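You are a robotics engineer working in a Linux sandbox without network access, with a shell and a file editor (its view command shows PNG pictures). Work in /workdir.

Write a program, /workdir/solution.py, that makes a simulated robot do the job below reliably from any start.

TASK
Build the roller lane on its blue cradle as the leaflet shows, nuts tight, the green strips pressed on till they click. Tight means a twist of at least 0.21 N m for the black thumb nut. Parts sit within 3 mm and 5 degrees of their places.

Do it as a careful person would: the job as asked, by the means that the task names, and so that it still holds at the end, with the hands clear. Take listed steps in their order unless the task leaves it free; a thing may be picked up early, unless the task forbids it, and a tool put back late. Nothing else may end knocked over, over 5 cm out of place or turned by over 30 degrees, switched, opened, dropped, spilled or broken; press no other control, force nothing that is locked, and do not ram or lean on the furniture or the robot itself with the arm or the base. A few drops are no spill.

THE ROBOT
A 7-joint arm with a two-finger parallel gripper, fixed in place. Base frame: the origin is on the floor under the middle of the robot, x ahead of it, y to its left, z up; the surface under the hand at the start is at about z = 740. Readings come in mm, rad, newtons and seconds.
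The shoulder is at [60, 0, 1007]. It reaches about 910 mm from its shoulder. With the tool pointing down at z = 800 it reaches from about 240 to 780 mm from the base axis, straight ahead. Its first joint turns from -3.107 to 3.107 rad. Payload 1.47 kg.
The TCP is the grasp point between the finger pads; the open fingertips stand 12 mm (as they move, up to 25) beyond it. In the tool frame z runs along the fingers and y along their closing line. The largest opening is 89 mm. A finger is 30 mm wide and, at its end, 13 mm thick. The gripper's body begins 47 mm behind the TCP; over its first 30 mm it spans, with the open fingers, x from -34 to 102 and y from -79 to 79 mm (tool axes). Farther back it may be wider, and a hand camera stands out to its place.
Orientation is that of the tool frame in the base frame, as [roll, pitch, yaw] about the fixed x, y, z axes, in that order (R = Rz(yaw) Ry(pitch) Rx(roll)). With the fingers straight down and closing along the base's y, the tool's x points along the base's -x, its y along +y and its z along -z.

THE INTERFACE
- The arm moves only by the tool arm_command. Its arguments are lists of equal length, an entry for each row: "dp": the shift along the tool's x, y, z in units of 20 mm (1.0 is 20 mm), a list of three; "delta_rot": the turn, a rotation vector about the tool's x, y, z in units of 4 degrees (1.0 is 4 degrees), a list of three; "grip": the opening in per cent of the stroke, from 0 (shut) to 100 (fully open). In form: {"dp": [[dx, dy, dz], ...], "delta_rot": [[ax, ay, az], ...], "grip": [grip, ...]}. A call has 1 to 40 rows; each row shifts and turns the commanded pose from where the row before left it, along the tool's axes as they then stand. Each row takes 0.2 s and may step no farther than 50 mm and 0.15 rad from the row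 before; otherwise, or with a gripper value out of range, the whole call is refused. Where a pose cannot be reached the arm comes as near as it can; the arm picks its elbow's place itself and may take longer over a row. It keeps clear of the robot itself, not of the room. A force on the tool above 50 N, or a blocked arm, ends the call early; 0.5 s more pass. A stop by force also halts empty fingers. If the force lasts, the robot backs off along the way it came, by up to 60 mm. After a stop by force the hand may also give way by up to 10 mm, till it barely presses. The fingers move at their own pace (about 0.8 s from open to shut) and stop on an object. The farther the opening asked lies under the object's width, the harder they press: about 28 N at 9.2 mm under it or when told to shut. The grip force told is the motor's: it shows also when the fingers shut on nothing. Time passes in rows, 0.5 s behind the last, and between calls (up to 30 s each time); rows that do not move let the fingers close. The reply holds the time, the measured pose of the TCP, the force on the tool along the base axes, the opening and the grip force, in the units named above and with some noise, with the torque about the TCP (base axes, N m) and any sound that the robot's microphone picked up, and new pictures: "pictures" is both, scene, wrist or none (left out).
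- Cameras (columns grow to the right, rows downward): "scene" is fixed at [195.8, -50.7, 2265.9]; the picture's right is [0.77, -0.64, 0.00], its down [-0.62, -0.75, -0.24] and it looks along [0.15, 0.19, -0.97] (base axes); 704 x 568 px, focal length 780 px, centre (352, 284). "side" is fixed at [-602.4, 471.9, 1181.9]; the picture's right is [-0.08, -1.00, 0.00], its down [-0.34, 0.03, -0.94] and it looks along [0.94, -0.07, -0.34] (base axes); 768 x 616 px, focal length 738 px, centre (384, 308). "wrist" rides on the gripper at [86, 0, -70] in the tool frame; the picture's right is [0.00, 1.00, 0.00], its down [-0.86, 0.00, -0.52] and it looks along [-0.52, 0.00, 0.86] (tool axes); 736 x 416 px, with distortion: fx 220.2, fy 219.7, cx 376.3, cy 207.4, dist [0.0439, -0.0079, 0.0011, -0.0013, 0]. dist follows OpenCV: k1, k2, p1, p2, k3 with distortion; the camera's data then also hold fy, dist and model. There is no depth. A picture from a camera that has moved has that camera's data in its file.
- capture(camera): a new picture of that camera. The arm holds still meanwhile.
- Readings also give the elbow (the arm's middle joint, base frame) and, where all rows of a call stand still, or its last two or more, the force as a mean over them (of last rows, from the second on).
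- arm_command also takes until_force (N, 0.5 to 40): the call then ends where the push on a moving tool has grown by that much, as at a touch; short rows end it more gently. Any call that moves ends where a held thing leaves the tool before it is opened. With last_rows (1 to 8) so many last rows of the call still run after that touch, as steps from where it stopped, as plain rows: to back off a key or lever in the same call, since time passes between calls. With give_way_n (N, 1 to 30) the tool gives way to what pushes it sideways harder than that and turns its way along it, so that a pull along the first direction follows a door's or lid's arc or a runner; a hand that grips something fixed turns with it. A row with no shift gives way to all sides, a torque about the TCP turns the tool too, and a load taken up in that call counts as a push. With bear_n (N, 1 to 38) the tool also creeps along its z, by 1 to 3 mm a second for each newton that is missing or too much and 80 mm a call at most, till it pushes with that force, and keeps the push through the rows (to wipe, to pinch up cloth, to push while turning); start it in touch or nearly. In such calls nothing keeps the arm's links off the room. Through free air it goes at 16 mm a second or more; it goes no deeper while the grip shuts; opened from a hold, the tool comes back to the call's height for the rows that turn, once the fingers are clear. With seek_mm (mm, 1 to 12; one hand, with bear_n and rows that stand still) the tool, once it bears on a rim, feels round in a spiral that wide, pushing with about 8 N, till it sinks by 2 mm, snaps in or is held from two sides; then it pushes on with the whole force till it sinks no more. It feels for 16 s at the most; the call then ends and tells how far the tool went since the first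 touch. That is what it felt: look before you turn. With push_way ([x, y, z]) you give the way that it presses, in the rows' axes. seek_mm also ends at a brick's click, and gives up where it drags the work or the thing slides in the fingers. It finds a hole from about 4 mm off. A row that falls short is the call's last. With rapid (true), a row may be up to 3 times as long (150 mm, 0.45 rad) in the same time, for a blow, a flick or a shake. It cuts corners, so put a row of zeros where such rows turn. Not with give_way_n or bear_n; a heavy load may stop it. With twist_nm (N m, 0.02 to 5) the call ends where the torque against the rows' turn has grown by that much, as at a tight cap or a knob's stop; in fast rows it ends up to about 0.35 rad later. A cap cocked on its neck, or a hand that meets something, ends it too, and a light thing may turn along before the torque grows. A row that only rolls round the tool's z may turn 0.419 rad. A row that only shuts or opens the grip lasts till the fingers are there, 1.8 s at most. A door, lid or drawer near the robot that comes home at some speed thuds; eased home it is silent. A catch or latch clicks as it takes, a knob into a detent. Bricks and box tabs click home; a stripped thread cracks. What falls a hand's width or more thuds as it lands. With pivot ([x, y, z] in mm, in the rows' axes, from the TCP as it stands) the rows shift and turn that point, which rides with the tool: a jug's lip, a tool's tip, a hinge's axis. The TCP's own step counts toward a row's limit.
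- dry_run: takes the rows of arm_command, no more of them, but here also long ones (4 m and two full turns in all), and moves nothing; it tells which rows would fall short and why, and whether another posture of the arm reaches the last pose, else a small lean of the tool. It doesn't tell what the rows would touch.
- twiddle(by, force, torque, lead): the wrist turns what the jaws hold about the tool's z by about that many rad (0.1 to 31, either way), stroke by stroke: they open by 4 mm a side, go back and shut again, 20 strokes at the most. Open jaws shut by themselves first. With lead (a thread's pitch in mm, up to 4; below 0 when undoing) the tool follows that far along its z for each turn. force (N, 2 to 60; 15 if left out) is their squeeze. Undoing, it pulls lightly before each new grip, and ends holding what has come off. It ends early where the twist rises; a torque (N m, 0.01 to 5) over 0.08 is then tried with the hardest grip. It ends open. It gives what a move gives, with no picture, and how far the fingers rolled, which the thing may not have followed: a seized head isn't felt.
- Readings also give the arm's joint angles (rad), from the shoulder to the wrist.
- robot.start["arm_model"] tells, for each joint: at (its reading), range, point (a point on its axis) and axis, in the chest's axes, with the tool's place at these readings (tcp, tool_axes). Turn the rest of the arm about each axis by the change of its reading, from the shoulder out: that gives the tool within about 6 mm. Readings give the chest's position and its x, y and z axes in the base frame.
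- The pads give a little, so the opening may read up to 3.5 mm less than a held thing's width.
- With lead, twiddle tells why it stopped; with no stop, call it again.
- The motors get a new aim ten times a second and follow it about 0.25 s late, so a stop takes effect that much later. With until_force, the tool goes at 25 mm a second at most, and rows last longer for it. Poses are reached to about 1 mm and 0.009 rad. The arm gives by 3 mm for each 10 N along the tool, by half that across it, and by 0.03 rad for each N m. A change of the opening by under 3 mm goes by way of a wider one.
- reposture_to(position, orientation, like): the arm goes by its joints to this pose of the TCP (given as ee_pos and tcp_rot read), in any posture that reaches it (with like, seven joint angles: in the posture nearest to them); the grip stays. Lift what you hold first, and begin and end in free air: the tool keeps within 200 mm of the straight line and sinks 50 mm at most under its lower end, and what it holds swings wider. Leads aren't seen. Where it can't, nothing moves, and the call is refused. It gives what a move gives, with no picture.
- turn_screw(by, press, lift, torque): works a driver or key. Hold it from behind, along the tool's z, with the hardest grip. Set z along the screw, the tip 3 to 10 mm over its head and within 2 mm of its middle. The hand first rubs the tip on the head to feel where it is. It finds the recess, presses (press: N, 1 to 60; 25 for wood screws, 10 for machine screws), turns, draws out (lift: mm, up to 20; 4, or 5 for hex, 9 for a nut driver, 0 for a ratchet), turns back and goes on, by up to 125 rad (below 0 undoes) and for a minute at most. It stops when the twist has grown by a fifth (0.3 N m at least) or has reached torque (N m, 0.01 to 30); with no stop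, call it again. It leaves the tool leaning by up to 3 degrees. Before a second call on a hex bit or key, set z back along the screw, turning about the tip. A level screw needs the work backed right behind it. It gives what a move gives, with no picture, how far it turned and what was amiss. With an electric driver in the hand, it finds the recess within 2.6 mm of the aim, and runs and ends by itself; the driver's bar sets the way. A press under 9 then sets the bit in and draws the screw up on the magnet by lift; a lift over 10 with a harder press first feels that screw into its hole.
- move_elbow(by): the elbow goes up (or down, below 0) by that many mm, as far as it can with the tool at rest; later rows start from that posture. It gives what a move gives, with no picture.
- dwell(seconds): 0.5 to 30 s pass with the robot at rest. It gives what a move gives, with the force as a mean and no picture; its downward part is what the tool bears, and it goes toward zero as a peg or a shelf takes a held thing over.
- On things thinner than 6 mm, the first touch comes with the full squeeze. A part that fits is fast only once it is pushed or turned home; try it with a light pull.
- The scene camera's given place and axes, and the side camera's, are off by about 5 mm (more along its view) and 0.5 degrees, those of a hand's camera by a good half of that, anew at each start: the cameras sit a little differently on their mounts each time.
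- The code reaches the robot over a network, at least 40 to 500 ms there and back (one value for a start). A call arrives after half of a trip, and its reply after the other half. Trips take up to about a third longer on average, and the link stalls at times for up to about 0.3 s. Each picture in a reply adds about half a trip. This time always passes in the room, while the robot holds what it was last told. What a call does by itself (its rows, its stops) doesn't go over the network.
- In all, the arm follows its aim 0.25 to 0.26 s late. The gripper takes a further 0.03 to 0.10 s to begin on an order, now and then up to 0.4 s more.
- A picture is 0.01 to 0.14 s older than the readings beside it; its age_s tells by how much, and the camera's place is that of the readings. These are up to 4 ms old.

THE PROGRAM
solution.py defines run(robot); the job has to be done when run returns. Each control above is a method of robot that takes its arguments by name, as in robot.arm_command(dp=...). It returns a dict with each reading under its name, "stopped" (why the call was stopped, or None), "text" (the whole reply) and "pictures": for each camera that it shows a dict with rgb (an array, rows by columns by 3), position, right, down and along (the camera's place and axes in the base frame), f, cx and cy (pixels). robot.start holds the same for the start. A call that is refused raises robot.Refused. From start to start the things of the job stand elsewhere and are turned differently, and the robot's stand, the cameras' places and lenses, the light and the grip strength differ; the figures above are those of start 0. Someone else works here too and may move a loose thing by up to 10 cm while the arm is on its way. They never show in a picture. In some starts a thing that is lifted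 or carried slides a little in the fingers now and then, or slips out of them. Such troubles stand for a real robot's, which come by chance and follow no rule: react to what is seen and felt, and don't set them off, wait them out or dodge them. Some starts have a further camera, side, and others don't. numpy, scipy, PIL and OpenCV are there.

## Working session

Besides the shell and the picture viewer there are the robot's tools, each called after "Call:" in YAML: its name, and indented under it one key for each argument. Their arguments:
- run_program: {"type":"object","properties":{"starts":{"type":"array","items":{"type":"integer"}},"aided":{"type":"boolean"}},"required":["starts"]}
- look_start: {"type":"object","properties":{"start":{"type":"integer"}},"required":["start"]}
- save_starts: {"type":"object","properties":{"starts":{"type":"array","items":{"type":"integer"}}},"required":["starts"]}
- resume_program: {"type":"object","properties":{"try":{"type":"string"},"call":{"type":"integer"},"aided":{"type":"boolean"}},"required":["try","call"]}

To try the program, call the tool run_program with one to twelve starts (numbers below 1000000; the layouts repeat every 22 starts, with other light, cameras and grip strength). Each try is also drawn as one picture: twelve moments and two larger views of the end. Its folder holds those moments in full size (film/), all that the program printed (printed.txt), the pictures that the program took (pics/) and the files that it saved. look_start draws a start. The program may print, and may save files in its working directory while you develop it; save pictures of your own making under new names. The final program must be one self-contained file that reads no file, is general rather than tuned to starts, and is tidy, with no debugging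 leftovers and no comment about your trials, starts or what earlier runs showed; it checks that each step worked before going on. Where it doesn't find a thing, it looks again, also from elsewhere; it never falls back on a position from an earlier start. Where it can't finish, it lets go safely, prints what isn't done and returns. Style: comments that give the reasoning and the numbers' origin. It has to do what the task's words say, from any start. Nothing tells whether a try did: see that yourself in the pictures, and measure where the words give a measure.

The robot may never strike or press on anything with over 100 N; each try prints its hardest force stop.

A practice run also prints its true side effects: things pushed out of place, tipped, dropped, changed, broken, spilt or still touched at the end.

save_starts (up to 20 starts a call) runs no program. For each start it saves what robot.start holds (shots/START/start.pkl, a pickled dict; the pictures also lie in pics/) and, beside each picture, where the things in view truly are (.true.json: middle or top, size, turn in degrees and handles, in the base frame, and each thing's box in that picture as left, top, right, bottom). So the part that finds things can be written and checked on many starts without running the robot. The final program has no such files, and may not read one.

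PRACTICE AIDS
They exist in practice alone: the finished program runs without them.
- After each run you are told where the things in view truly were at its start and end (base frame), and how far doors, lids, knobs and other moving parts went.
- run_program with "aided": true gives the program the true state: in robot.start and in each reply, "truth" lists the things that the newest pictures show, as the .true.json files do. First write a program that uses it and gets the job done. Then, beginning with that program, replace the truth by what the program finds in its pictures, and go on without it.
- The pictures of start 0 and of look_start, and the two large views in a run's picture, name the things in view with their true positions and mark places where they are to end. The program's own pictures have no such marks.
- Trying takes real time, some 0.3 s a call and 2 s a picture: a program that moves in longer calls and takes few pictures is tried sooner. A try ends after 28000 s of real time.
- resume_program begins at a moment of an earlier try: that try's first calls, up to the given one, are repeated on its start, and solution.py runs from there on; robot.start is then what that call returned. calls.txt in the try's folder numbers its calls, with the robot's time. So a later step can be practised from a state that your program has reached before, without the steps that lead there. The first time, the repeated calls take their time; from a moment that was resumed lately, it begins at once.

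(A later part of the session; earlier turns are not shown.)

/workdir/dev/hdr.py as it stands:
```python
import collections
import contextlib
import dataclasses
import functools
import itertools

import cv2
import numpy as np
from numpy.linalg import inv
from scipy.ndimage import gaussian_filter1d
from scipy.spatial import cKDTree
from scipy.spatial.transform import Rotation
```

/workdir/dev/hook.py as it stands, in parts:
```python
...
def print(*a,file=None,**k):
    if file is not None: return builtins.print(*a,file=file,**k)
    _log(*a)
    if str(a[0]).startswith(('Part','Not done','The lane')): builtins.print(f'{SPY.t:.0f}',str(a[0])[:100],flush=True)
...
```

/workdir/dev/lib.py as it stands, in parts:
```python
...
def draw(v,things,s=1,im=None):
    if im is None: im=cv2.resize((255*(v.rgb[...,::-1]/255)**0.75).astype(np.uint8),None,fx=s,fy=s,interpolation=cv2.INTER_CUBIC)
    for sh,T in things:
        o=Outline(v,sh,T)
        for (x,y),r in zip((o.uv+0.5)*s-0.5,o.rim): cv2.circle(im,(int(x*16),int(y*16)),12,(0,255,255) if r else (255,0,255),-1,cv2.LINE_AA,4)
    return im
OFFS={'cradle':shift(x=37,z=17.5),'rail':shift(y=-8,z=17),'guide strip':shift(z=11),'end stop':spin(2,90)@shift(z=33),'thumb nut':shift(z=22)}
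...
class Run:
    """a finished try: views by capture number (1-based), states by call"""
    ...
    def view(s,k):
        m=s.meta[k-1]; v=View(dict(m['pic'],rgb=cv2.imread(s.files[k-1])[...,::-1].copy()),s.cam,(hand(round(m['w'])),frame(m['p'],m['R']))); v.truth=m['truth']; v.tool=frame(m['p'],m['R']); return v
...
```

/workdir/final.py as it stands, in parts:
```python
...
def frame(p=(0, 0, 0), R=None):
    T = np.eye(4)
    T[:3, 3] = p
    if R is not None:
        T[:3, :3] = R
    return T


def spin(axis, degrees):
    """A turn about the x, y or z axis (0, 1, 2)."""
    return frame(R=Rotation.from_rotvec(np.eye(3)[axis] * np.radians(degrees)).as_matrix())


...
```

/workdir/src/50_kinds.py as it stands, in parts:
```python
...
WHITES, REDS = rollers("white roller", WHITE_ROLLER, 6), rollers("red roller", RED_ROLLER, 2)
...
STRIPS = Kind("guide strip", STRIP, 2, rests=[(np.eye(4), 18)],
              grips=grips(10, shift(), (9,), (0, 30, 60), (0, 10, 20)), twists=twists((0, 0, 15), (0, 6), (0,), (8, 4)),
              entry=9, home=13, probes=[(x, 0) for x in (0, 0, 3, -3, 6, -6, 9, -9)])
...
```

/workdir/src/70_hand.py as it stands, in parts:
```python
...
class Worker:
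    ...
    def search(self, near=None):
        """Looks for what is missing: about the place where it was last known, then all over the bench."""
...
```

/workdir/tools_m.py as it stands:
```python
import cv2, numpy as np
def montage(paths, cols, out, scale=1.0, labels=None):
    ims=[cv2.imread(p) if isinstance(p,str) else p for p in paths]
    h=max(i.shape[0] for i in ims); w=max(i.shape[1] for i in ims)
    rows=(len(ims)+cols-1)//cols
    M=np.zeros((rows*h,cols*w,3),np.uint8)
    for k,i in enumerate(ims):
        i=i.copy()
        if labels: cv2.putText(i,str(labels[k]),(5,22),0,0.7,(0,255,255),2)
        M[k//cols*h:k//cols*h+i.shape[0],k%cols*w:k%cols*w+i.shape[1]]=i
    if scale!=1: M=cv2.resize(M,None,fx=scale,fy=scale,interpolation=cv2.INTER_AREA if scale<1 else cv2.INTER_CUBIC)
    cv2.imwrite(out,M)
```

```bash
cd /workdir && awk '/STEP 15/{f=1} f' runs/020_start2/log.txt | cut -c1-220 | head -70
```

```text
1496 #747 p149 ==== STEP 15 guide strip
1512 #759 p155   follow 6 cradle [ 8.6 -0.6  0.7] y-0.4 p0.0 r-0.1 m0.55 moved 0.5  err[0.7 0.2 1. ] yaw -0.4 tilt 0 
1512 #759 p155   measure 6 white roller [-130.9    0.8   37.8] y89.4 p0.1 r-0.0 m0.76 moved 0.5  err[ 0.4 -1.   0.7] yaw 0.4 tilt 0 
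1512 #759 p155   measure 6 white roller [-90.9  -0.3  37.6] y89.4 p0.0 r-0.0 m0.82 moved 0.3  err[ 0.7 -1.4  0.5] yaw 0.4 tilt 0 
1512 #759 p155   measure 6 white roller [-51.3   0.1  37.7] y89.5 p0.1 r-0.0 m0.76 moved 0.1  err[-0.3 -1.4  0.6] yaw -0.6 tilt 0 
1512 #759 p155   measure 6 white roller [-11.    0.6  37.6] y89.4 p0.0 r-0.0 m0.78 moved 0.4  err[ 0.2 -0.6  0.4] yaw 0.4 tilt 60 
1512 #759 p155   measure 6 red roller [29.   0.5 37.7] y-90.5 p-0.0 r0.0 m0.53 moved 0.2  err[-0.1  1.1  0.6] yaw 0.5 tilt 0 
1512 #759 p155   measure 6 white roller [69.2  0.8 38. ] y89.4 p0.1 r-0.0 m0.84 moved 0.4  err[ 0.3 -1.6  0.8] yaw 0.4 tilt 7 
1512 #759 p155   measure 6 white roller [108.7  -0.8  37.9] y89.6 p0.0 r-0.0 m0.84 moved 0.3  err[ 0.8 -0.9  0.7] yaw 0.5 tilt 0 
1512 #759 p155   measure 6 red roller [149.4  -0.7  37.7] y89.3 p0.0 r-0.0 m0.66 moved 0.3  err[ 0.9 -2.   0.5] yaw 0.3 tilt 90 
1512 #759 p155 PICK guide strip [437.2 131.7   0.3] y94.3 p-0.0 r-5.2
1530 #767 p158   measure 3 guide strip [435.1 130.9   0.6] y94.3 p0.0 r-0.0 m0.97 moved 2.2  err[ 0.  -1.3  0.1] yaw 0.3 tilt 0 
1537 #771 p159   follow 1 guide strip [435.2 130.2   0.7] y94.3 p0.0 r-0.0 m1.00 moved 0.7  err[-0.7 -1.4  0.2] yaw 0.2 tilt 0 
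1537 #771 p159   measure 4 guide strip [435.1 130.8   0.6] y94.3 p0.0 r-0.0 m0.98 moved 0.1  err[ 0.  -1.3  0.2] yaw 0.3 tilt 0 
1548 #778 p159   feel False [435.4 131.   20.3] y94.5 p-0.1 r-0.1 F [-0.2, 0.2, -0.5] M [0.01, -0.02, -0.02]
      1551.2 #780 arm_ n=18  p=[720.0, 155.6, 869.4] F=[-0.2, 0.1, 0.5] M=[0.03, -0.01, 0.0] w=0.0 q3=0.11 q7=-0.59 ['stopped in row 1: the held thing left the tool; the commanded pose is now the measured one']
Part 15 (guide strip): a move ended early (stopped in row 1: the held thing left the tool; the commanded pose is now the measured one).
1556 #783 p159 SEARCH [721.1 157.3 886.6]
1566 #790 p162 discover 3 False 2s missing {}
       guide strip [417.1 127.5   3.3] y94.2 p-0.1 r-11.0
1577 #796 p165   follow 3 cradle [ 8.7 -0.6  0.6] y-0.4 p-0.0 r-0.1 m0.58 moved 0.1  err[0.8 0.1 0.9] yaw -0.4 tilt 0 
1577 #796 p165 ==== STEP 15 guide strip
1592 #808 p171   follow 6 cradle [ 8.5 -0.6  0.6] y-0.4 p0.0 r-0.1 m0.55 moved 0.2  err[0.5 0.1 1. ] yaw -0.4 tilt 0 
1592 #808 p171   measure 6 white roller [-130.9    0.8   37.8] y89.3 p0.1 r-0.0 m0.81 moved 0.3  err[ 0.5 -1.   0.7] yaw 0.3 tilt 0 
1592 #808 p171   measure 6 white roller [-91.   -0.2  37.5] y89.3 p0.0 r-0.0 m0.88 moved 0.2  err[ 0.8 -1.3  0.4] yaw 0.3 tilt 0 
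1592 #808 p171   measure 6 white roller [-51.4   0.2  37.6] y89.5 p0.1 r-0.0 m0.81 moved 0.2  err[-0.2 -1.3  0.5] yaw -0.6 tilt 0 
1592 #808 p171   measure 6 white roller [-11.    0.7  37.4] y89.4 p-0.0 r-0.0 m0.75 moved 0.3  err[ 0.3 -0.6  0.3] yaw 0.3 tilt 60 
1592 #808 p171   measure 6 red roller [29.1  0.5 37.9] y-90.5 p-0.0 r0.0 m0.57 moved 0.3  err[-0.1  1.1  0.7] yaw 0.5 tilt 0 
1592 #808 p171   measure 6 white roller [69.   0.5 38. ] y89.5 p0.1 r-0.0 m0.84 moved 0.2  err[ 0.1 -1.5  0.8] yaw 0.4 tilt 7 
1592 #808 p171   measure 6 white roller [108.5  -0.9  38. ] y89.7 p-0.0 r-0.0 m0.84 moved 0.1  err[ 0.8 -0.6  0.8] yaw 0.6 tilt 0 
1592 #808 p171   measure 6 red roller [149.1  -0.8  37.9] y89.3 p0.0 r-0.0 m0.67 moved 0.2  err[ 0.8 -1.6  0.6] yaw 0.3 tilt 90 
1592 #808 p171 PICK guide strip [417.1 127.5   3.3] y94.2 p-0.1 r-11.0
1610 #816 p174   measure 3 guide strip [416.9 133.8   4. ] y94.2 p0.1 r-17.3 m0.62 moved 6.4  err[ 6.1 -7.5  7.2] yaw 0.2 tilt 90 
1617 #820 p175   follow 1 guide strip [417.  152.4   4. ] y94.6 p0.1 r-17.3 m0.53 moved 18.5  err[24.5 -9.   6.7] yaw 0.6 tilt 90 
1617 #820 p175 SEARCH [706.8 173.3 754.1]
1629 #828 p178 discover 3 False 2s missing {}
       guide strip [403.4 126.1   7.9] y94.2 p-0.1 r30.2
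Part 15 (guide strip): the guide strip was not under the hand.
1642 #834 p181   follow 3 cradle [ 8.3 -0.6  0.7] y-0.4 p0.1 r-0.1 m0.56 moved 0.1  err[0.4 0.1 1. ] yaw -0.4 tilt 0 
1642 #834 p181 ==== STEP 15 guide strip
1659 #846 p187   follow 6 cradle [ 8.4 -0.7  0.7] y-0.3 p0.1 r-0.1 m0.54 moved 0.1  err[0.5 0.1 1.1] yaw -0.4 tilt 0 
1659 #846 p187   measure 6 white roller [-130.9    0.7   37.5] y89.3 p0.1 r-0.0 m0.81 moved 0.2  err[ 0.3 -0.9  0.4] yaw 0.3 tilt 0 
1659 #846 p187   measure 6 white roller [-90.9  -0.4  37.4] y89.4 p0.0 r-0.0 m0.87 moved 0.2  err[ 0.6 -1.4  0.3] yaw 0.4 tilt 0 
1659 #846 p187   measure 6 white roller [-51.2  -0.   37.4] y89.4 p0.1 r-0.0 m0.79 moved 0.3  err[-0.4 -1.5  0.3] yaw -0.6 tilt 0 
1659 #846 p187   measure 6 white roller [-10.7   0.4  37.3] y89.4 p-0.0 r-0.0 m0.79 moved 0.5  err[-0.1 -1.   0.2] yaw 0.4 tilt 60 
1659 #846 p187   measure 6 red roller [29.8  0.8 37.2] y-90.3 p0.0 r0.0 m0.51 moved 1.1  err[-0.4  1.8  0.1] yaw 0.7 tilt 0 
1659 #846 p187   measure 6 white roller [69.   0.6 37.9] y89.6 p0.0 r-0.0 m0.76 moved 0.2  err[ 0.1 -1.5  0.7] yaw 0.6 tilt 7 
1659 #846 p187   measure 6 white roller [108.5  -1.   37.8] y89.6 p-0.0 r-0.0 m0.67 moved 0.3  err[ 0.6 -0.6  0.6] yaw 0.6 tilt 0 
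1659 #846 p187   measure 6 red roller [149.1  -1.1  37.6] y89.2 p-0.0 r-0.0 m0.56 moved 0.5  err[ 0.6 -1.6  0.4] yaw 0.1 tilt 90 
1659 #846 p187 PICK guide strip [403.4 126.1   7.9] y94.2 p-0.1 r30.2
1676 #854 p190   measure 3 guide strip [400.6 128.5   5.7] y94.3 p-0.1 r69.2 m0.96 moved 4.3  err[2.  3.3 3.3] yaw 0.3 tilt 90 
1676 #854 p190   plan guide strip None 0.0s
1676 #854 p190 PICK guide strip [400.6 128.5   5.7] y94.3 p-0.1 r69.2
1688 #862 p193   measure 3 guide strip [400.  128.2   6.1] y94.2 p0.0 r77.6 m0.97 moved 0.7  err[1.7 2.5 2.4] yaw 0.2 tilt 90 
1688 #862 p193   plan guide strip None 0.0s
Part 15 (guide strip): there is no grasp for the guide strip.
1697 #868 p196   follow 3 cradle [ 8.4 -0.5  0.7] y-0.4 p0.0 r-0.1 m0.56 moved 0.1  err[0.5 0.2 1. ] yaw -0.4 tilt 0 
1697 #868 p196 SEARCH None
1720 #881 p202 discover 6 False 0s missing {}
1720 #881 p202 ==== STEP 15 guide strip
1735 #893 p208   follow 6 cradle [ 8.6 -0.6  0.6] y-0.4 p0.0 r-0.1 m0.55 moved 0.2  err[0.6 0.1 1. ] yaw -0.5 tilt 0 
1735 #893 p208   measure 6 white roller [-130.7    0.8   37.7] y89.4 p0.1 r-0.0 m0.80 moved 0.2  err[ 0.4 -1.1  0.7] yaw 0.4 tilt 0 
1735 #893 p208   measure 6 white roller [-90.8  -0.4  37.5] y89.4 p0.0 r-0.0 m0.86 moved 0.2  err[ 0.7 -1.4  0.5] yaw 0.4 tilt 0 
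1735 #893 p208   measure 6 white roller [-51.3   0.1  37.8] y89.5 p0.1 r-0.0 m0.81 moved 0.5  err[-0.3 -1.4  0.7] yaw -0.5 tilt 0 
1735 #893 p208   measure 6 white roller [-11.    0.5  37.7] y89.3 p0.1 r-0.0 m0.77 moved 0.7  err[ 0.1 -0.6  0.6] yaw 0.3 tilt 60 
1735 #893 p208   measure 6 red roller [29.   0.6 37.8] y-90.5 p0.0 r0.0 m0.49 moved 1.1  err[-0.1  1.1  0.6] yaw 0.5 tilt 0 
1735 #893 p208   measure 6 white roller [69.1  0.5 37.9] y89.4 p0.1 r-0.0 m0.85 moved 0.2  err[ 0.1 -1.5  0.8] yaw 0.3 tilt 7 
1735 #893 p208   measure 6 white roller [108.6  -1.   37.9] y89.5 p0.0 r-0.0 m0.84 moved 0.3  err[ 0.6 -0.7  0.7] yaw 0.5 tilt 0 
1735 #893 p208   measure 6 red roller [149.2  -0.9  37.9] y89.2 p0.0 r-0.0 m0.63 moved 0.7  err[ 0.8 -1.7  0.6] yaw 0.2 tilt 90 
1735 #893 p208 PICK guide strip [521.   68.8   0.7] y79.8 p0.0 r-0.1
```

```bash
cd /workdir && c() { grep -n -B$3 "$2" runs/020_start$1/log.txt | cut -c1-200; echo; }; c 16 "Part 2 " 7; c 16 "Part 7" 4;  c 16 "Part 16" 6; c 20 "Part 10" 6; c 21 "Part 1 " 7; c 2 "Part 10" 6
```

```text
36-152 #64 p20 PICK rail [  3.2 236.3  -0. ] y-0.3 p0.2 r0.1
37-155 #65 p20 UNWIND [1.712, 0.223, -1.306, 2.147, 0.264, 0.949, -0.363]
38-166 #74 p23   measure 3 rail [  2.8 236.3   0.3] y-0.2 p0.1 r0.1 m0.97 moved 0.5  err[ 0.7 -0.5  0.1] yaw -0.0 tilt 0 
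39-173 #78 p24   follow 1 rail [  3.5 235.5   0.3] y0.1 p0.1 r0.1 m0.00 moved 1.1  no truth
40-173 #78 p24 SEARCH [558.1 387.2 757.1]
41-184 #86 p27 discover 3 False 5s missing {}
42-       rail [ 11.1 176.8  -0. ] y-3.9 p0.0 r0.1
43:Part 2 (rail): the rail was not under the hand.

119-822 #425 p70   measure 3 thumb nut [-96.2  77.5  19.1] y-90.7 p-1.0 r-1.3 m0.67 moved 1.5  no truth
120-822 #425 p70 ==== STEP 7 white roller
121-822 #425 p70 PICK white roller [-284.5   12.3   20.8] y89.8 p0.1 r-0.0
122-827 #428 p71 UNWIND [-1.848, 0.113, 3.086, 2.601, 3.086, -0.017, -3.089]
123:Part 7 (white roller): a move ended early (it fell short).

240-1308 #748 p152 PICK guide strip [401.3  60.7   1. ] y90.0 p0.0 r-0.0
241-1319 #756 p155   measure 3 guide strip [400.9  59.6   0.7] y90.0 p-0.1 r-0.1 m0.98 moved 1.2  err[-1.2 -0.4 -0.2] yaw 0.2 tilt 0 
242-1325 #760 p156   follow 1 guide strip [400.9  64.7   0.7] y90.0 p-0.1 r-0.1 m1.00 moved 5.1  err[ 3.9 -0.4 -0.2] yaw 0.1 tilt 0 
243-1325 #760 p156 SEARCH [721.4 -13.1 750.8]
244-1335 #768 p159 discover 3 False 2s missing {}
245-       guide strip [400.5  59.5   0.7] y90.1 p-0.1 r-0.1
246:Part 16 (guide strip): the guide strip was not under the hand.
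--
249-1346 #774 p162 PICK guide strip [400.5  59.5   0.7] y90.1 p-0.1 r-0.1
250-1358 #782 p165   measure 3 guide strip [401.   60.9   0.8] y90.0 p-0.1 r-0.1 m0.99 moved 1.5  err[ 0.1 -0.6 -0.1] yaw 0.2 tilt 0 
251-1364 #786 p166   follow 1 guide strip [400.9  68.3   0.7] y90.0 p-0.0 r-0.1 m1.00 moved 7.4  err[ 7.5 -0.4 -0.1] yaw 0.1 tilt 0 
252-1364 #786 p166 SEARCH [722.5 -12.3 750.9]
253-1374 #794 p169 discover 3 False 3s missing {}
254-       guide strip [400.8  59.9   0.8] y90.0 p-0.1 r-0.1
255:Part 16 (guide strip): the guide strip was not under the hand.
--
258-1385 #800 p172 PICK guide strip [400.8  59.9   0.8] y90.0 p-0.1 r-0.1
259-1398 #808 p175   measure 3 guide strip [401.   59.3   0.7] y90.0 p-0.1 r-0.1 m0.98 moved 0.6  err[-1.4 -0.5 -0.2] yaw 0.2 tilt 0 
260-1404 #812 p176   follow 1 guide strip [400.9  67.2   0.6] y90.0 p-0.1 r-0.1 m1.00 moved 7.9  err[ 6.5 -0.5 -0.2] yaw 0.1 tilt 0 
261-1404 #812 p176 SEARCH [721.4 -13.4 750.8]
262-1414 #820 p179 discover 3 False 2s missing {}
263-       guide strip [400.8  59.5   0.7] y90.0 p-0.2 r-0.2
264:Part 16 (guide strip): the guide strip was not under the hand.

153-954 #517 p87 PICK white roller [-427.1  164.9   10.9] y109.1 p-0.0 r-0.0
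154-966 #525 p90   measure 3 white roller [-427.3  165.8   10.8] y109.1 p0.1 r-0.0 m0.84 moved 1.0  err[ 0.8  0.4 -0.1] yaw -0.3 tilt 8 
155-970 #529 p91   follow 1 white roller [-425.3  159.2   10.8] y109.1 p0.1 r-0.0 m0.62 moved 6.9  err[-6.1  0.6 -0.1] yaw -0.3 tilt 8 
156-970 #529 p91 SEARCH [176.  685.9 750.9]
157-979 #537 p94 discover 3 False 2s missing {}
158-       white roller [-426.8  165.    10.7] y109.2 p0.0 r-0.0
159:Part 10 (white roller): the white roller was not under the hand.
--
162-987 #543 p97 PICK white roller [-426.8  165.    10.7] y109.2 p0.0 r-0.0
163-998 #551 p100   measure 3 white roller [-427.6  165.7   11.1] y109.1 p0.1 r-0.0 m0.81 moved 1.1  err[0.8 0.7 0.2] yaw -0.3 tilt 8 
164-1003 #555 p101   follow 1 white roller [-425.2  159.4   11.1] y109.2 p0.1 r-0.0 m0.63 moved 6.8  err[-6.   0.4  0.2] yaw -0.3 tilt 8 
165-1003 #555 p101 SEARCH [175.8 686.  751.2]
166-1012 #563 p104 discover 3 False 2s missing {}
167-       white roller [-427.2  164.7   11.1] y109.2 p0.0 r-0.0
168:Part 10 (white roller): the white roller was not under the hand.
--
171-1021 #569 p107 PICK white roller [-427.2  164.7   11.1] y109.2 p0.0 r-0.0
172-1034 #577 p110   measure 3 white roller [-427.2  165.4   10.7] y109.1 p0.0 r-0.0 m0.83 moved 0.8  err[ 0.3  0.4 -0.2] yaw -0.3 tilt 8 
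173-1039 #581 p111   follow 1 white roller [-425.1  159.1   10.7] y109.1 p0.0 r-0.0 m0.63 moved 6.5  err[-6.2  0.5 -0.2] yaw -0.3 tilt 8 
174-1039 #581 p111 SEARCH [175.8 685.5 750.8]
175-1048 #589 p114 discover 3 False 2s missing {}
176-       white roller [-427.   164.7   11.2] y109.2 p0.0 r-0.0
177:Part 10 (white roller): the white roller was not under the hand.

25-73 #27 p12 PICK red roller [-173.    51.5   11.5] y81.1 p-0.0 r-0.0
26-118 #35 p15   measure 3 red roller [-172.6   52.    11.3] y81.1 p-0.0 r-0.0 m0.74 moved 0.7  err[1.2 1.1 0. ] yaw 0.0 tilt 8 
27-118 #35 p15   plan red roller [38.   0.  17.5] dir [-0.0, -0.0, -1.0] 29 cost 3.7 roll 34 0.8s
28-126 #39 p16   follow 1 red roller [-169.4   47.2   11.3] y83.9 p-0.0 r-0.0 m0.32 moved 5.7  err[33.6  1.3  0. ] yaw -0.2 tilt 53 
29-126 #39 p16 SEARCH [443.3 202.9 751. ]
30-138 #47 p19 discover 3 False 2s missing {}
31-       red roller [-172.4   15.1   11.3] y84.5 p-0.0 r-0.0
32:Part 1 (rail): the red roller was not under the hand.

149-1093 #528 p91   measure 3 white roller [-443.9   16.8   10.8] y148.5 p-0.0 r-0.0 m0.71 moved 1.4  err[-0.9 -0.8  0. ] yaw 0.4 tilt 8 
150-1100 #532 p92   follow 1 white roller [-445.2   23.7   10.9] y149.4 p-0.0 r-0.0 m0.17 moved 7.0  no truth
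151-1100 #532 p92 SEARCH [ 18.  697.3 751. ]
152-1113 #540 p95   measure 3 white roller [-317.5  127.6   19.3] y161.8 p0.1 r-0.0 m0.69 moved 4.2  err[-1.5 -1.3 -0.6] yaw -0.3 tilt 58 
153-1113 #540 p95 discover 3 False 1s missing {}
154-       white roller [-504.4   59.1   11.3] y148.3 p-0.0 r-0.0
155:Part 10 (white roller): the white roller was not under the hand.
```

```bash
cd /workdir && export OMP_NUM_THREADS=1 OPENBLAS_NUM_THREADS=1 && python3 - <<'E'
import re,glob,collections
D=collections.defaultdict(list)
for f in sorted(glob.glob('runs/0[12][90]_*/log.txt')):
    L=open(f).read().split('\n'); last=None
    for l in L:
        m=re.search(r'p(\d+)   (measure|follow) (\d) ([a-z ]+) \[.* m([\d.]+) moved ([\d.]+)',l)
        if not m: continue
        if m[2]=='measure' and m[3] in '23': last=(m[4],float(m[5])) if last is None or 'PICK' in prev else last
        if m[2]=='follow' and m[3]=='1' and m[4]!='cradle': D[m[4]].append((float(m[5]),float(m[6]),f[5:-8],m[1]))
        prev=l
for k,v in D.items():
    print(k,len(v)); print('  low m',[(a,b,c[:3]+'_'+c[9:],d) for a,b,c,d in sorted(v)[:7]]); print('  moved',[(a,b,c[:3]+'_'+c[9:],d) for a,b,c,d in sorted(v,key=lambda x:-x[1])[:9]])
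E
cat > dev/n18.py <<'E'
exec(open('dev/lib.py').read())
ims=[]
for name,k,kind in (('020_start16',156,STRIPS),('020_start20',91,WHITES),('020_start21',16,REDS),('020_start18',115,WHITES)):
    R=Run(name); v=R.view(k); t=min((t for t in v.truth if kind.name.split()[-1] in t['name']),key=lambda t:np.linalg.norm(t['centre']-v.tool[:3,3]))
    T=frame(t['centre'])@spin(2,t['yaw'])@inv(OFFS.get(kind.name,np.eye(4)))
    ims.append(draw(v,[(kind.shape,T)],1))
cv2.imwrite('t.png',np.vstack([np.hstack(ims[:2]),np.hstack(ims[2:])]))
E
python3 dev/n18.py
```

```text
white roller 135
  low m [(0.17, 7.0, '020_2', '92'), (0.49, 0.1, '020_18', '115'), (0.52, 13.1, '019_10', '149'), (0.53, 0.4, '019_9', '99'), (0.53, 1.7, '020_20', '16'), (0.56, 0.3, '020_20', '127'), (0.56, 4.4, '019_10', '99')]
  moved [(0.52, 13.1, '019_10', '149'), (0.17, 7.0, '020_2', '92'), (0.62, 6.9, '020_20', '91'), (0.63, 6.8, '020_20', '101'), (0.63, 6.5, '020_20', '111'), (0.63, 6.2, '019_4', '93'), (0.86, 4.4, '019_1', '95'), (0.56, 4.4, '019_10', '99'), (0.69, 4.2, '019_1', '121')]
rail 43
  low m [(0.0, 1.1, '020_16', '24'), (0.74, 8.9, '019_7', '16'), (0.88, 0.5, '020_20', '29'), (0.91, 1.1, '020_20', '21'), (0.93, 0.5, '019_7', '26'), (0.93, 1.8, '020_19', '29'), (0.93, 1.9, '019_9', '21')]
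  moved [(0.74, 8.9, '019_7', '16'), (0.94, 3.6, '019_13', '21'), (0.96, 2.9, '019_13', '29'), (0.95, 2.3, '020_17', '24'), (0.97, 2.0, '020_2', '21'), (0.96, 1.9, '019_2', '29'), (0.93, 1.9, '019_9', '21'), (0.95, 1.8, '019_7', '34'), (0.93, 1.8, '020_19', '29')]
thumb nut 81
  low m [(0.0, 0.0, '019_10', '79'), (0.69, 0.4, '020_19', '37'), (0.71, 0.1, '020_17', '42'), (0.71, 0.2, '020_16', '58'), (0.71, 0.7, '019_8', '67'), (0.71, 0.8, '020_15', '82'), (0.74, 0.3, '020_16', '66')]
  moved [(0.81, 1.1, '019_14', '62'), (1.0, 1.0, '019_1', '47'), (1.0, 1.0, '019_13', '75'), (0.83, 0.9, '020_20', '37'), (0.93, 0.8, '019_4', '67'), (0.71, 0.8, '020_15', '82'), (1.0, 0.8, '020_18', '40'), (1.0, 0.8, '020_18', '49'), (1.0, 0.8, '020_20', '45')]
red roller 40
  low m [(0.32, 5.7, '020_21', '16'), (0.44, 0.6, '020_21', '31'), (0.63, 0.3, '020_20', '135'), (0.67, 0.9, '019_11', '181'), (0.7, 0.5, '020_19', '135'), (0.73, 0.4, '019_10', '16'), (0.73, 0.6, '019_14', '104')]
  moved [(0.32, 5.7, '020_21', '16'), (0.91, 2.4, '020_16', '134'), (0.88, 2.0, '019_1', '153'), (0.86, 1.9, '020_20', '170'), (0.86, 1.8, '019_13', '141'), (0.83, 1.2, '019_13', '117'), (0.97, 1.2, '019_4', '192'), (0.79, 1.2, '019_8', '108'), (0.76, 1.2, '020_2', '137')]
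guide strip 37
  low m [(0.53, 18.5, '020_2', '175'), (0.87, 1.4, '019_14', '142'), (0.93, 0.3, '020_20', '192'), (0.94, 0.1, '020_20', '184'), (0.97, 0.2, '020_16', '192'), (0.97, 0.4, '020_16', '148'), (0.97, 1.0, '019_13', '154')]
  moved [(0.53, 18.5, '020_2', '175'), (1.0, 7.9, '020_16', '176'), (1.0, 7.4, '020_16', '166'), (1.0, 5.1, '020_16', '156'), (1.0, 4.5, '019_1', '174'), (1.0, 2.6, '019_1', '166'), (0.99, 1.6, '019_9', '164'), (1.0, 1.5, '019_14', '150'), (0.87, 1.4, '019_14', '142')]
end stop 23
  low m [(0.49, 0.6, '019_3', '161'), (0.51, 0.6, '019_13', '170'), (0.51, 0.6, '019_3', '209'), (0.53, 0.4, '019_3', '271'), (0.54, 0.2, '019_3', '223'), (0.54, 0.4, '019_3', '175'), (0.54, 0.5, '019_3', '243')]
  moved [(0.94, 0.9, '019_7', '177'), (0.84, 0.9, '019_9', '181'), (0.97, 0.8, '019_1', '182'), (0.75, 0.8, '019_11', '211'), (0.79, 0.8, '019_8', '162'), (0.96, 0.8, '020_15', '195'), (0.79, 0.6, '019_10', '208'), (0.51, 0.6, '019_13', '170'), (0.49, 0.6, '019_3', '161')]
```

View /workdir/t.png

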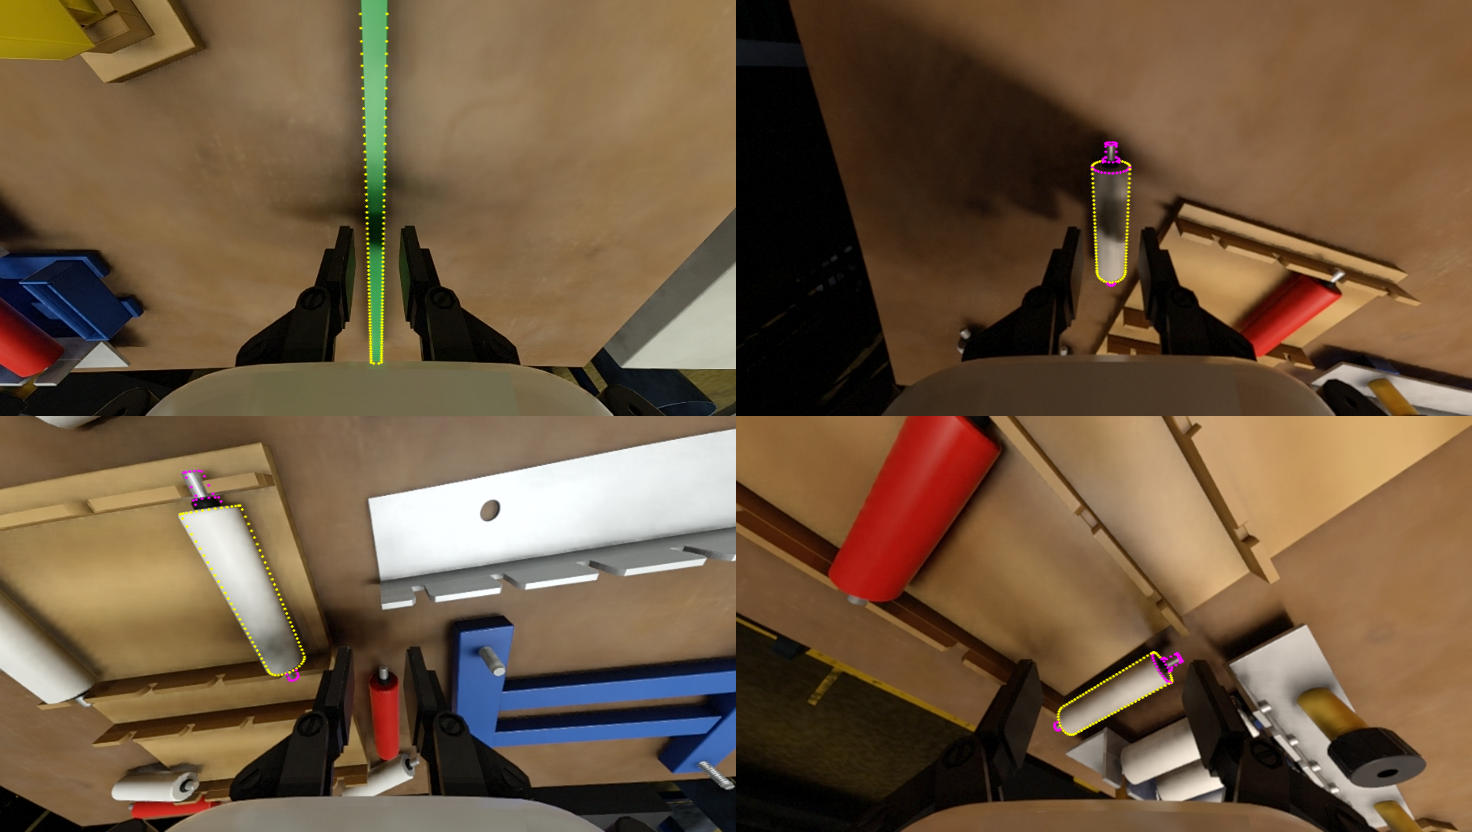

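```bash
cd /workdir && grep -E "#(42[1-9]|43[0-9]) " runs/020_start16/moves.txt | cut -c1-230; sed -n 120,130p runs/020_start16/log.txt | cut -c1-200; grep -c UNWIND runs/020_*/log.txt; grep -n -B32 "Part 11" runs/020_start15/log.txt | cut -c1-200; grep -n -B8 -A8 "Part 12" runs/020_start15/log.txt | cut -c1-200; grep "follow . cradle" runs/020_start15/log.txt | cut -c1-120
```

```text
817.8 #421 capture 68
819.8 #422 arm_ n=6  p=[317.7, 371.4, 878.6] F=[-0.4, 1.4, 0.1] M=[-0.05, 0.02, -0.04] w=44.8 q3=0.81 q7=-2.58 
819.8 #423 capture 69
821.5 #424 arm_ n=4  p=[409.3, 288.9, 879.1] F=[-0.5, 0.0, -0.6] M=[-0.01, 0.0, 0.01] w=44.8 q3=0.95 q7=-2.78 
821.5 #425 capture 70
824.0 #426 arm_ n=1  p=[409.7, 288.3, 879.0] F=[0.5, -1.0, 1.2] M=[-0.01, 0.0, 0.0] w=33.6 q3=0.95 q7=-2.77 
827.0 #427 arm_ n=9  p=[185.5, 353.5, 836.5] F=[1.3, -0.1, 0.3] M=[0.01, 0.06, 0.05] w=33.6 q3=3.09 q7=-3.09 ['out of reach, approached as far as the arm can: row 9 (row 9: joint 3, 5, 7 at its end (1 is at the shoulder);']
827.0 #428 capture 71
829.6 #429 arm_ n=12  p=[326.6, 264.0, 954.1] F=[-0.4, -0.9, -0.1] M=[0.04, 0.0, -0.04] w=33.6 q3=1.88 q7=-3.06 ['out of reach, approached as far as the arm can: row 7 (row 7: joint 5, 7 at its end (1 is at the shoulder); sh']
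831.2 #430 arm_ n=5  p=[326.6, 262.9, 992.0] F=[0.2, -0.6, 0.7] M=[-0.02, -0.01, 0.01] w=33.6 q3=1.91 q7=-2.89 
833.5 #431 arm_ n=5  p=[421.1, 195.5, 1034.8] F=[-0.2, 0.2, -1.1] M=[0.02, -0.04, -0.01] w=33.6 q3=1.27 q7=-2.68 
838.4 #432 repo n=0  p=[421.1, 196.9, 1037.7] F=[-0.3, 0.5, -0.7] M=[-0.02, 0.01, -0.02] w=33.6 q3=0.06 q7=-0.01 
839.8 #433 arm_ n=4  p=[462.4, 220.0, 897.4] F=[-0.4, -0.8, 0.4] M=[0.06, 0.0, 0.01] w=33.6 q3=0.02 q7=0.00 
839.8 #434 capture 72
841.4 #435 arm_ n=4  p=[372.8, 263.3, 902.0] F=[-0.9, -0.1, 0.6] M=[0.0, -0.02, 0.03] w=33.6 q3=0.11 q7=0.19 
841.4 #436 capture 73
843.3 #437 arm_ n=5  p=[451.5, 120.7, 902.0] F=[0.0, -1.0, -1.0] M=[0.03, -0.03, -0.01] w=33.6 q3=-0.10 q7=-0.19 
843.3 #438 capture 74
846.2 #439 arm_ n=1  p=[452.5, 121.6, 902.1] F=[-0.2, -0.2, 0.4] M=[0.0, 0.01, -0.01] w=33.6 q3=-0.10 q7=-0.19 
822 #425 p70 ==== STEP 7 white roller
822 #425 p70 PICK white roller [-284.5   12.3   20.8] y89.8 p0.1 r-0.0
827 #428 p71 UNWIND [-1.848, 0.113, 3.086, 2.601, 3.086, -0.017, -3.089]
Part 7 (white roller): a move ended early (it fell short).
831 #430 p71 UNWIND [-0.956, 0.209, 1.906, 2.004, 2.861, -0.967, -2.889]
843 #438 p74   follow 3 cradle [ 3.6 -3.6 -0.5] y-0.7 p0.1 r-0.1 m0.68 moved 0.7  err[ 0.9 -0.7 -0.2] yaw -0.5 tilt 0 
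843 #438 p74 ==== STEP 7 white roller
843 #438 p74 PICK white roller [-284.5   12.3   20.8] y89.8 p0.1 r-0.0
855 #446 p77   measure 3 white roller [-283.8   12.5   20.8] y89.8 p0.4 r-0.0 m0.81 moved 0.8  err[-0.6 -0.4 -0.8] yaw 0.0 tilt 0 
855 #446 p77   measure 3 red roller [-201.7    3.8   17.7] y9.8 p-9.5 r0.0 m0.73 moved 3.3  err[-0.4 -1.2 -0.2] yaw -0.1 tilt 16 
855 #446 p77   follow 3 white roller [-298.7  170.2   17.5] y1.9 p-0.0 r-0.0 m0.69 moved 6.0  err[ 0.8  5.7 -2.2] yaw 1.1 tilt 15 
runs/020_start15/log.txt:1
runs/020_start16/log.txt:5
runs/020_start17/log.txt:0
runs/020_start18/log.txt:2
runs/020_start19/log.txt:0
runs/020_start2/log.txt:3
runs/020_start20/log.txt:2
runs/020_start21/log.txt:1
182-1136 #574 p106   feel False [-55.7   1.1  68.6] y88.7 p-0.3 r0.0 F [-0.2, 0.4, -0.6] M [-0.03, -0.02, -0.02]
183-1136 #575 p107   slide [ 0.   0.  -1.5] 0 deg planned  err[-0.8 -0.  -0.2] yaw 0.2 tilt 8 
184-1136 #575 p107   cradle match 0.50 share 0.55
185-1146 #578 p107   feel True [-56.    1.   36.9] y88.6 p0.1 r0.1 F [-0.2, 0.3, 1.0] M [0.01, -0.03, 0.01]
186-1156 #586 p110   measure 3 white roller [-56.3   1.   37.2] y88.7 p0.1 r0.0 m0.84 moved 0.3  err[-0.9  0.6  0.4] yaw 0.2 tilt 7 
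187-1156 #586 p110 ==== STEP 10 white roller
188-1156 #586 p110 PICK white roller [-451.2  107.3   11.1] y167.8 p0.0 r-0.0
189-1169 #594 p113   measure 3 white roller [-451.5  108.2   11.1] y167.7 p-0.0 r-0.0 m0.80 moved 1.0  err[0.6 0.7 0.2] yaw 0.2 tilt 8 
190-1176 #598 p114   follow 1 white roller [-448.4  107.4   11.2] y167.7 p0.0 r-0.0 m0.98 moved 3.2  err[-2.6  0.8  0.3] yaw 0.1 tilt 8 
191-1176 #598 p114   measure 4 white roller [-451.6  108.1   11.4] y167.7 p-0.0 r-0.0 m0.81 moved 0.2  err[0.6 0.7 0.4] yaw 0.1 tilt 8 
192-1186 #605 p114   feel False [-451.7  108.6   32.2] y167.5 p-0.2 r0.0 F [0.7, 0.0, -0.7] M [0.01, -0.01, 0.0]
193-1195 #608 p114   feel False [-16.6  -0.4  69.9] y88.7 p0.0 r-0.3 F [0.1, 0.0, -1.3] M [-0.02, 0.01, 0.0]
194-1195 #609 p115   slide [-1.   0.  -0.5] 0 deg planned  err[-0.   0.1  1.1] yaw 0.2 tilt 7 
195-1195 #609 p115   cradle match 0.62 share 0.45
196-1207 #614 p115   feel True [-16.5   0.3  37.5] y88.7 p0.0 r-0.3 F [1.1, -0.2, -0.1] M [0.03, 0.05, 0.0]
197-1216 #622 p118   measure 3 white roller [-17.4   0.1  37.2] y88.8 p0.0 r0.0 m0.78 moved 1.3  err[-0.6  0.8  0.5] yaw 0.3 tilt 0 
198-1216 #622 p118 ==== STEP 11 red roller
199-1216 #622 p118 PICK red roller [-278.2  140.4   22.4] y94.0 p-0.1 r-0.0
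200-1228 #630 p121   measure 3 red roller [-278.   141.4   21.3] y94.1 p0.1 r-0.0 m0.86 moved 1.4  err[-1.   0.9 -0.6] yaw 0.5 tilt 0 
201-1233 #634 p122   follow 1 red roller [-278.1  140.9   21.3] y94.1 p0.1 r-0.0 m0.83 moved 0.5  err[-1.4  1.1 -0.6] yaw 0.6 tilt 0 
202-1233 #634 p122   measure 4 red roller [-278.1  141.5   21.5] y94.0 p-0.2 r-0.0 m0.85 moved 0.3  err[-0.8  1.  -0.4] yaw 0.5 tilt 0 
203-1244 #641 p122   feel False [-278.7  142.4   41.8] y93.9 p-0.1 r-0.1 F [-0.3, 0.6, -0.3] M [0.03, 0.0, 0.01]
204-1251 #644 p122   feel False [23.9 -2.  69. ] y88.4 p0.1 r-0.0 F [0.4, -0.7, 0.0] M [0.04, -0.04, -0.05]
205-1251 #645 p123   slide [0.  0.  1.5] -1 deg planned  err[-0.4 -0.4  9.2] yaw -1.1 tilt 15 
206-1251 #645 p123   cradle match 0.64 share 0.38
207-1258 #647 p123   feel True [24.  -1.3 47.8] y88.5 p0.1 r0.1 F [-0.3, -1.0, -1.1] M [0.01, -0.01, 0.01]
208-1265 #650 p123   feel True [23.7 -0.5 47.4] y88.5 p0.1 r0.1 F [-0.4, 0.6, -0.3] M [-0.01, -0.01, -0.03]
209-1274 #656 p123   feel True [23.6 -3.  53.4] y88.6 p0.0 r0.1 F [-0.2, -0.5, 0.5] M [-0.02, 0.05, 0.04]
210-1279 #660 p123   feel True [23.8  0.7 60.1] y88.5 p0.1 r0.1 F [-0.7, -0.5, 0.3] M [0.03, -0.02, 0.0]
211-1287 #665 p123   feel True [23.7 -2.9 53.5] y88.4 p0.0 r0.2 F [0.2, 0.7, 1.7] M [0.03, 0.06, -0.05]
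212-1294 #671 p123   feel True [23.8  2.5 60.9] y88.5 p0.2 r0.1 F [-0.8, -1.3, 1.3] M [-0.02, -0.05, -0.03]
213-1303 #677 p123   feel True [23.8 -3.8 53.7] y88.5 p0.1 r0.1 F [0.5, 0.1, 1.1] M [0.02, 0.0, -0.02]
214:Part 11 (red roller): the red roller does not go into its seat.
230-1388 #728 p135   measure 3 red roller [22.7 -0.8 37.2] y88.6 p0.0 r0.0 m0.75 moved 0.7  err[-0.3  0.8  0.5] yaw 0.1 tilt 0 
231-1388 #728 p135 ==== STEP 12 white roller
232-1388 #728 p135 PICK white roller [-216.1  -90.6   10.9] y35.1 p-0.0 r0.0
233-1400 #736 p138   measure 3 white roller [-215.9  -90.3   11. ] y35.0 p0.0 r0.0 m0.66 moved 0.4  err[-0.6 -0.9  0.2] yaw 0.5 tilt 19 
234-1400 #736 p138   plan white roller [-28.   -0.   17.5] dir [0.0, 0.0, -1.0] 34 cost 2.4 roll -68 0.1s
235-1407 #740 p139   follow 1 white roller [-214.9  -89.2   11. ] y34.8 p0.0 r0.0 m0.99 moved 1.5  err[ 0.8 -0.6  0.3] yaw 0.3 tilt 19 
236-1407 #740 p139   measure 4 white roller [-216.1  -90.1   11.2] y35.0 p0.0 r0.0 m0.77 moved 0.3  err[-0.7 -0.7  0.4] yaw 0.4 tilt 19 
237-1416 #745 p139   feel False [-215.8  -90.7   31.6] y34.9 p-0.2 r-0.0 F [-0.2, 0.8, -0.2] M [-0.01, -0.02, 0.04]
238:Part 12 (white roller): the white roller is not in the fingers.
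239-1419 #747 p139 SEARCH [318.5 323.  771.9]
240-1429 #754 p142 discover 3 False 1s missing {}
241-       white roller [-214.3  -89.3   11. ] y34.6 p0.0 r0.0
242-1438 #760 p145   follow 3 cradle [ 3.5 -0.6  0.1] y-1.4 p0.1 r0.0 m0.65 moved 0.1  err[-1.  -0.8  0.9] yaw 0.0 tilt 0 
243-1438 #760 p145 ==== STEP 12 white roller
244-1438 #760 p145 PICK white roller [-214.3  -89.3   11. ] y34.6 p0.0 r0.0
245-1451 #768 p148   measure 3 white roller [-214.3  -89.4   11.1] y34.7 p0.1 r0.0 m0.68 moved 0.2  err[-1.  -0.9  0.4] yaw 0.2 tilt 24 
246-1451 #768 p148   plan white roller [-28.    0.   17.5] dir [0.0, -0.0, -1.0] 34 cost 2.4 roll -68 0.1s
158 #64 p22   follow 3 cradle [2.5 2.9 0. ] y0.1 p0.1 r0.1 m0.67 moved 0.2  err[-0.8 -0.2  0.9] yaw -0.4 tilt 0 
216 #98 p30   follow 3 cradle [2.7 3.2 0. ] y0.1 p0.1 r0.2 m0.62 moved 0.4  err[-0.7  0.1  0.9] yaw -0.4 tilt 0 
290 #136 p38   follow 3 cradle [2.1 2.6 0.3] y-0.1 p0.1 r0.2 m0.72 moved 0.9  err[-1.2 -0.7  1.1] yaw 0.4 tilt 0 
448 #214 p46   follow 3 cradle [2.1 2.4 0.1] y-0.1 p0.0 r0.2 m0.80 moved 0.2  err[-0.3 -0.8  0.9] yaw 0.4 tilt 0 
515 #256 p59   follow 3 cradle [2.1 2.2 0.2] y-0.1 p0.1 r0.1 m0.66 moved 0.2  err[-0.3 -0.9  1. ] yaw 0.4 tilt 0 
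676 #335 p70   follow 3 cradle [2.4 1.8 0.2] y-0.4 p0.1 r-0.0 m0.45 moved 0.6  err[-1.  -0.6  1. ] yaw 0.1 tilt 0 
832 #411 p78   follow 3 cradle [ 3.8 -0.6  0.1] y-1.4 p0.0 r0.0 m0.72 moved 2.8  err[-0.7 -0.8  0.9] yaw 0.1 tilt 0 
991 #488 p86   follow 3 cradle [ 3.9 -0.6  0. ] y-1.5 p-0.0 r0.0 m0.59 moved 0.1  err[-0.6 -0.8  0.8] yaw 0.0 tilt 0 
1332 #695 p127   follow 3 cradle [ 3.4 -0.5  0.1] y-1.4 p0.1 r-0.0 m0.64 moved 0.5  err[-1.1 -0.7  0.9] yaw 0.1 tilt 0 
1438 #760 p145   follow 3 cradle [ 3.5 -0.6  0.1] y-1.4 p0.1 r0.0 m0.65 moved 0.1  err[-1.  -0.8  0.9] yaw 0.0 tilt 0 
1634 #876 p175   follow 6 cradle [ 3.6 -0.3  0.2] y-1.5 p0.1 r0.1 m0.45 moved 0.3  err[-0.9 -0.5  1. ] yaw -0.0 tilt 0 
```

```bash
cd /workdir && export OMP_NUM_THREADS=1 OPENBLAS_NUM_THREADS=1 && grep -E "#(64[0-9]) " runs/020_start15/moves.txt | cut -c1-200; awk '{for(i=1;i<=NF;i++) if($i ~ /^q7=/){q=substr($i,4)+0; if(NR>1 && (q-p>1.5||p-q>1.5) && $0 !~ /n=13/) print substr(prev,1,170) "\n   -> " substr($0,1,170); p=q; prev=$0}}' runs/020_start16/moves.txt | awk '$1>640||$2>640' | head -24; cat > dev/n19.py <<'E'
exec(open('dev/lib.py').read())
ims=[]
for name,k,kind in (('020_start15',123,REDS),('020_start15',115,WHITES),('020_start2',188,STRIPS),('020_start2',189,STRIPS)):
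    R=Run(name); v=R.view(k); t=min((t for t in v.truth if kind.name.split()[-1] in t['name']),key=lambda t:np.linalg.norm(t['centre']-v.tool[:3,3])); print(t)
    T=frame(t['centre'])@spin(2,t['yaw'])@inv(OFFS.get(kind.name,np.eye(4)))
    ims.append(draw(v,[(kind.shape,T)] if kind is not STRIPS else [],1))
cv2.imwrite('t.png',np.vstack([np.hstack(ims[:2]),np.hstack(ims[2:])]))
E
python3 dev/n19.py
```

```text
1241.7 #640 arm_ n=1  p=[552.3, 376.1, 778.8] F=[-0.8, -1.2, 0.2] M=[-0.01, -0.03, 0.04] w=21.3 q3=-0.07 q7=0.59 
1243.6 #641 arm_ n=5 {'until_force': 9} p=[553.2, 375.6, 799.1] F=[-0.3, 0.6, -0.3] M=[0.03, 0.0, 0.01] w=21.3 q3=-0.07 q7=0.59 
1244.9 #642 arm_ n=2  p=[552.4, 375.2, 847.6] F=[-0.9, -0.6, -0.1] M=[0.01, -0.06, 0.04] w=21.3 q3=-0.07 q7=0.60 
1248.5 #643 arm_ n=14  p=[397.0, 80.2, 847.4] F=[-0.1, 0.2, -0.5] M=[-0.01, -0.03, 0.03] w=22.0 q3=-0.23 q7=0.36 
1251.3 #644 arm_ n=9 {'until_force': 6} p=[395.6, 79.7, 826.4] F=[0.4, -0.7, 0.0] M=[0.04, -0.04, -0.05] w=22.0 q3=-0.24 q7=0.35 
1251.3 #645 capture 123
1253.0 #646 arm_ n=1  p=[396.3, 79.6, 821.2] F=[-0.5, -1.0, 0.0] M=[-0.02, 0.0, -0.04] w=22.0 q3=-0.24 q7=0.35 
1258.0 #647 arm_ n=39 {'until_force': 5} p=[396.3, 79.5, 805.2] F=[-0.3, -1.0, -1.1] M=[0.01, -0.01, 0.01] w=22.0 q3=-0.24 q7=0.33 ['stopped in row 21: the force on the tool changed by as much as was 
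1259.4 #648 arm_ n=3  p=[396.3, 78.3, 820.7] F=[-0.2, -0.3, 0.7] M=[-0.01, 0.01, 0.01] w=22.0 q3=-0.24 q7=0.34 
1260.4 #649 arm_ n=1  p=[397.2, 79.7, 821.7] F=[0.5, 0.4, -0.2] M=[-0.01, 0.0, 0.01] w=22.0 q3=-0.23 q7=0.34 
733.6 #384 arm_ n=7 {'until_force': 6} p=[381.5, 349.0, 827.0] F=[0.4, -0.9, -0.2] M=[0.01, 0.0, 0.0] w=38.9 q3=0.34 q7=0.08 
   -> 735.6 #385 arm_ n=7  p=[382.3, 348.6, 827.4] F=[0.4, -0.5, -0.2] M=[-0.02, -0.01, -0.04] w=38.9 q3=0.70 q7=-2.42 
833.5 #431 arm_ n=5  p=[421.1, 195.5, 1034.8] F=[-0.2, 0.2, -1.1] M=[0.02, -0.04, -0.01] w=33.6 q3=1.27 q7=-2.68 
   -> 838.4 #432 repo n=0  p=[421.1, 196.9, 1037.7] F=[-0.3, 0.5, -0.7] M=[-0.02, 0.01, -0.02] w=33.6 q3=0.06 q7=-0.01 
1047.2 #579 arm_ n=1  p=[303.9, 321.0, 868.7] F=[0.5, 0.3, 0.2] M=[-0.02, -0.03, -0.03] w=34.4 q3=-0.05 q7=-0.17 
   -> 1050.7 #580 arm_ n=14  p=[257.9, 371.4, 817.1] F=[-0.3, -0.6, -0.2] M=[0.01, 0.01, -0.02] w=34.4 q3=0.02 q7=-1.75 
1089.5 #605 arm_ n=13  p=[128.1, 520.6, 824.2] F=[0.6, 0.7, -0.1] M=[-0.04, 0.03, 0.01] w=33.8 q3=0.42 q7=2.04 
   -> 1092.2 #607 arm_ n=6  p=[69.3, 592.9, 863.0] F=[0.4, 0.5, -0.1] M=[-0.03, 0.01, -0.01] w=33.8 q3=0.99 q7=0.53 
1261.4 #718 arm_ n=1  p=[455.8, 95.7, 884.8] F=[0.1, -1.0, -0.5] M=[0.0, 0.01, 0.0] w=21.8 q3=-0.54 q7=-0.11 
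   -> 1264.3 #719 arm_ n=9  p=[603.3, 12.0, 851.0] F=[-0.3, 0.9, 0.7] M=[-0.01, 0.04, 0.03] w=21.8 q3=-0.22 q7=-1.74 
1264.3 #719 arm_ n=9  p=[603.3, 12.0, 851.0] F=[-0.3, 0.9, 0.7] M=[-0.01, 0.04, 0.03] w=21.8 q3=-0.22 q7=-1.74 
   -> 1267.2 #721 arm_ n=6  p=[685.0, 90.7, 890.0] F=[2.2, 0.7, 0.5] M=[-0.02, 0.1, 0.03] w=21.8 q3=-0.94 q7=-0.23 
1285.9 #734 arm_ n=4  p=[698.5, 13.5, 869.8] F=[-0.6, -0.5, -0.7] M=[-0.01, -0.02, 0.02] w=9.9 q3=0.15 q7=-0.70 
   -> 1289.5 #735 arm_ n=15  p=[429.4, 257.0, 869.2] F=[0.4, 0.1, -1.0] M=[0.0, 0.01, 0.01] w=9.9 q3=0.18 q7=1.42 
1472.9 #859 arm_ n=3  p=[721.2, -12.7, 852.0] F=[-0.3, 0.2, -0.5] M=[0.01, -0.01, -0.02] w=10.1 q3=0.14 q7=-0.75 
   -> 1476.9 #860 arm_ n=17  p=[362.4, 186.7, 852.4] F=[-0.4, -0.1, -1.3] M=[-0.03, 0.0, 0.02] w=10.1 q3=0.26 q7=1.29 
{'name': 'red brake roller', 'centre': [397.0, 80.0, 800.0], 'size': [112.0, 22.0, 22.0], 'yaw': -3.0, 'tilt': 15, 'foot_top_z': [775.0, 825.0]}
{'name': 'white roller', 'centre': [400.0, 120.0, 809.0], 'size': [112.0, 22.0, 22.0], 'yaw': 176.0, 'tilt': 7, 'foot_top_z': [797.0, 822.0]}
{'name': 'green guide strip', 'centre': [699.0, 172.0, 745.0], 'size': [320.0, 10.0, 22.0], 'yaw': 49.0, 'tilt': 90, 'foot_top_z': [740.0, 750.0]}
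{'name': 'green guide strip', 'centre': [699.0, 172.0, 745.0], 'size': [320.0, 10.0, 22.0], 'yaw': 49.0, 'tilt': 90, 'foot_top_z': [740.0, 750.0]}
```

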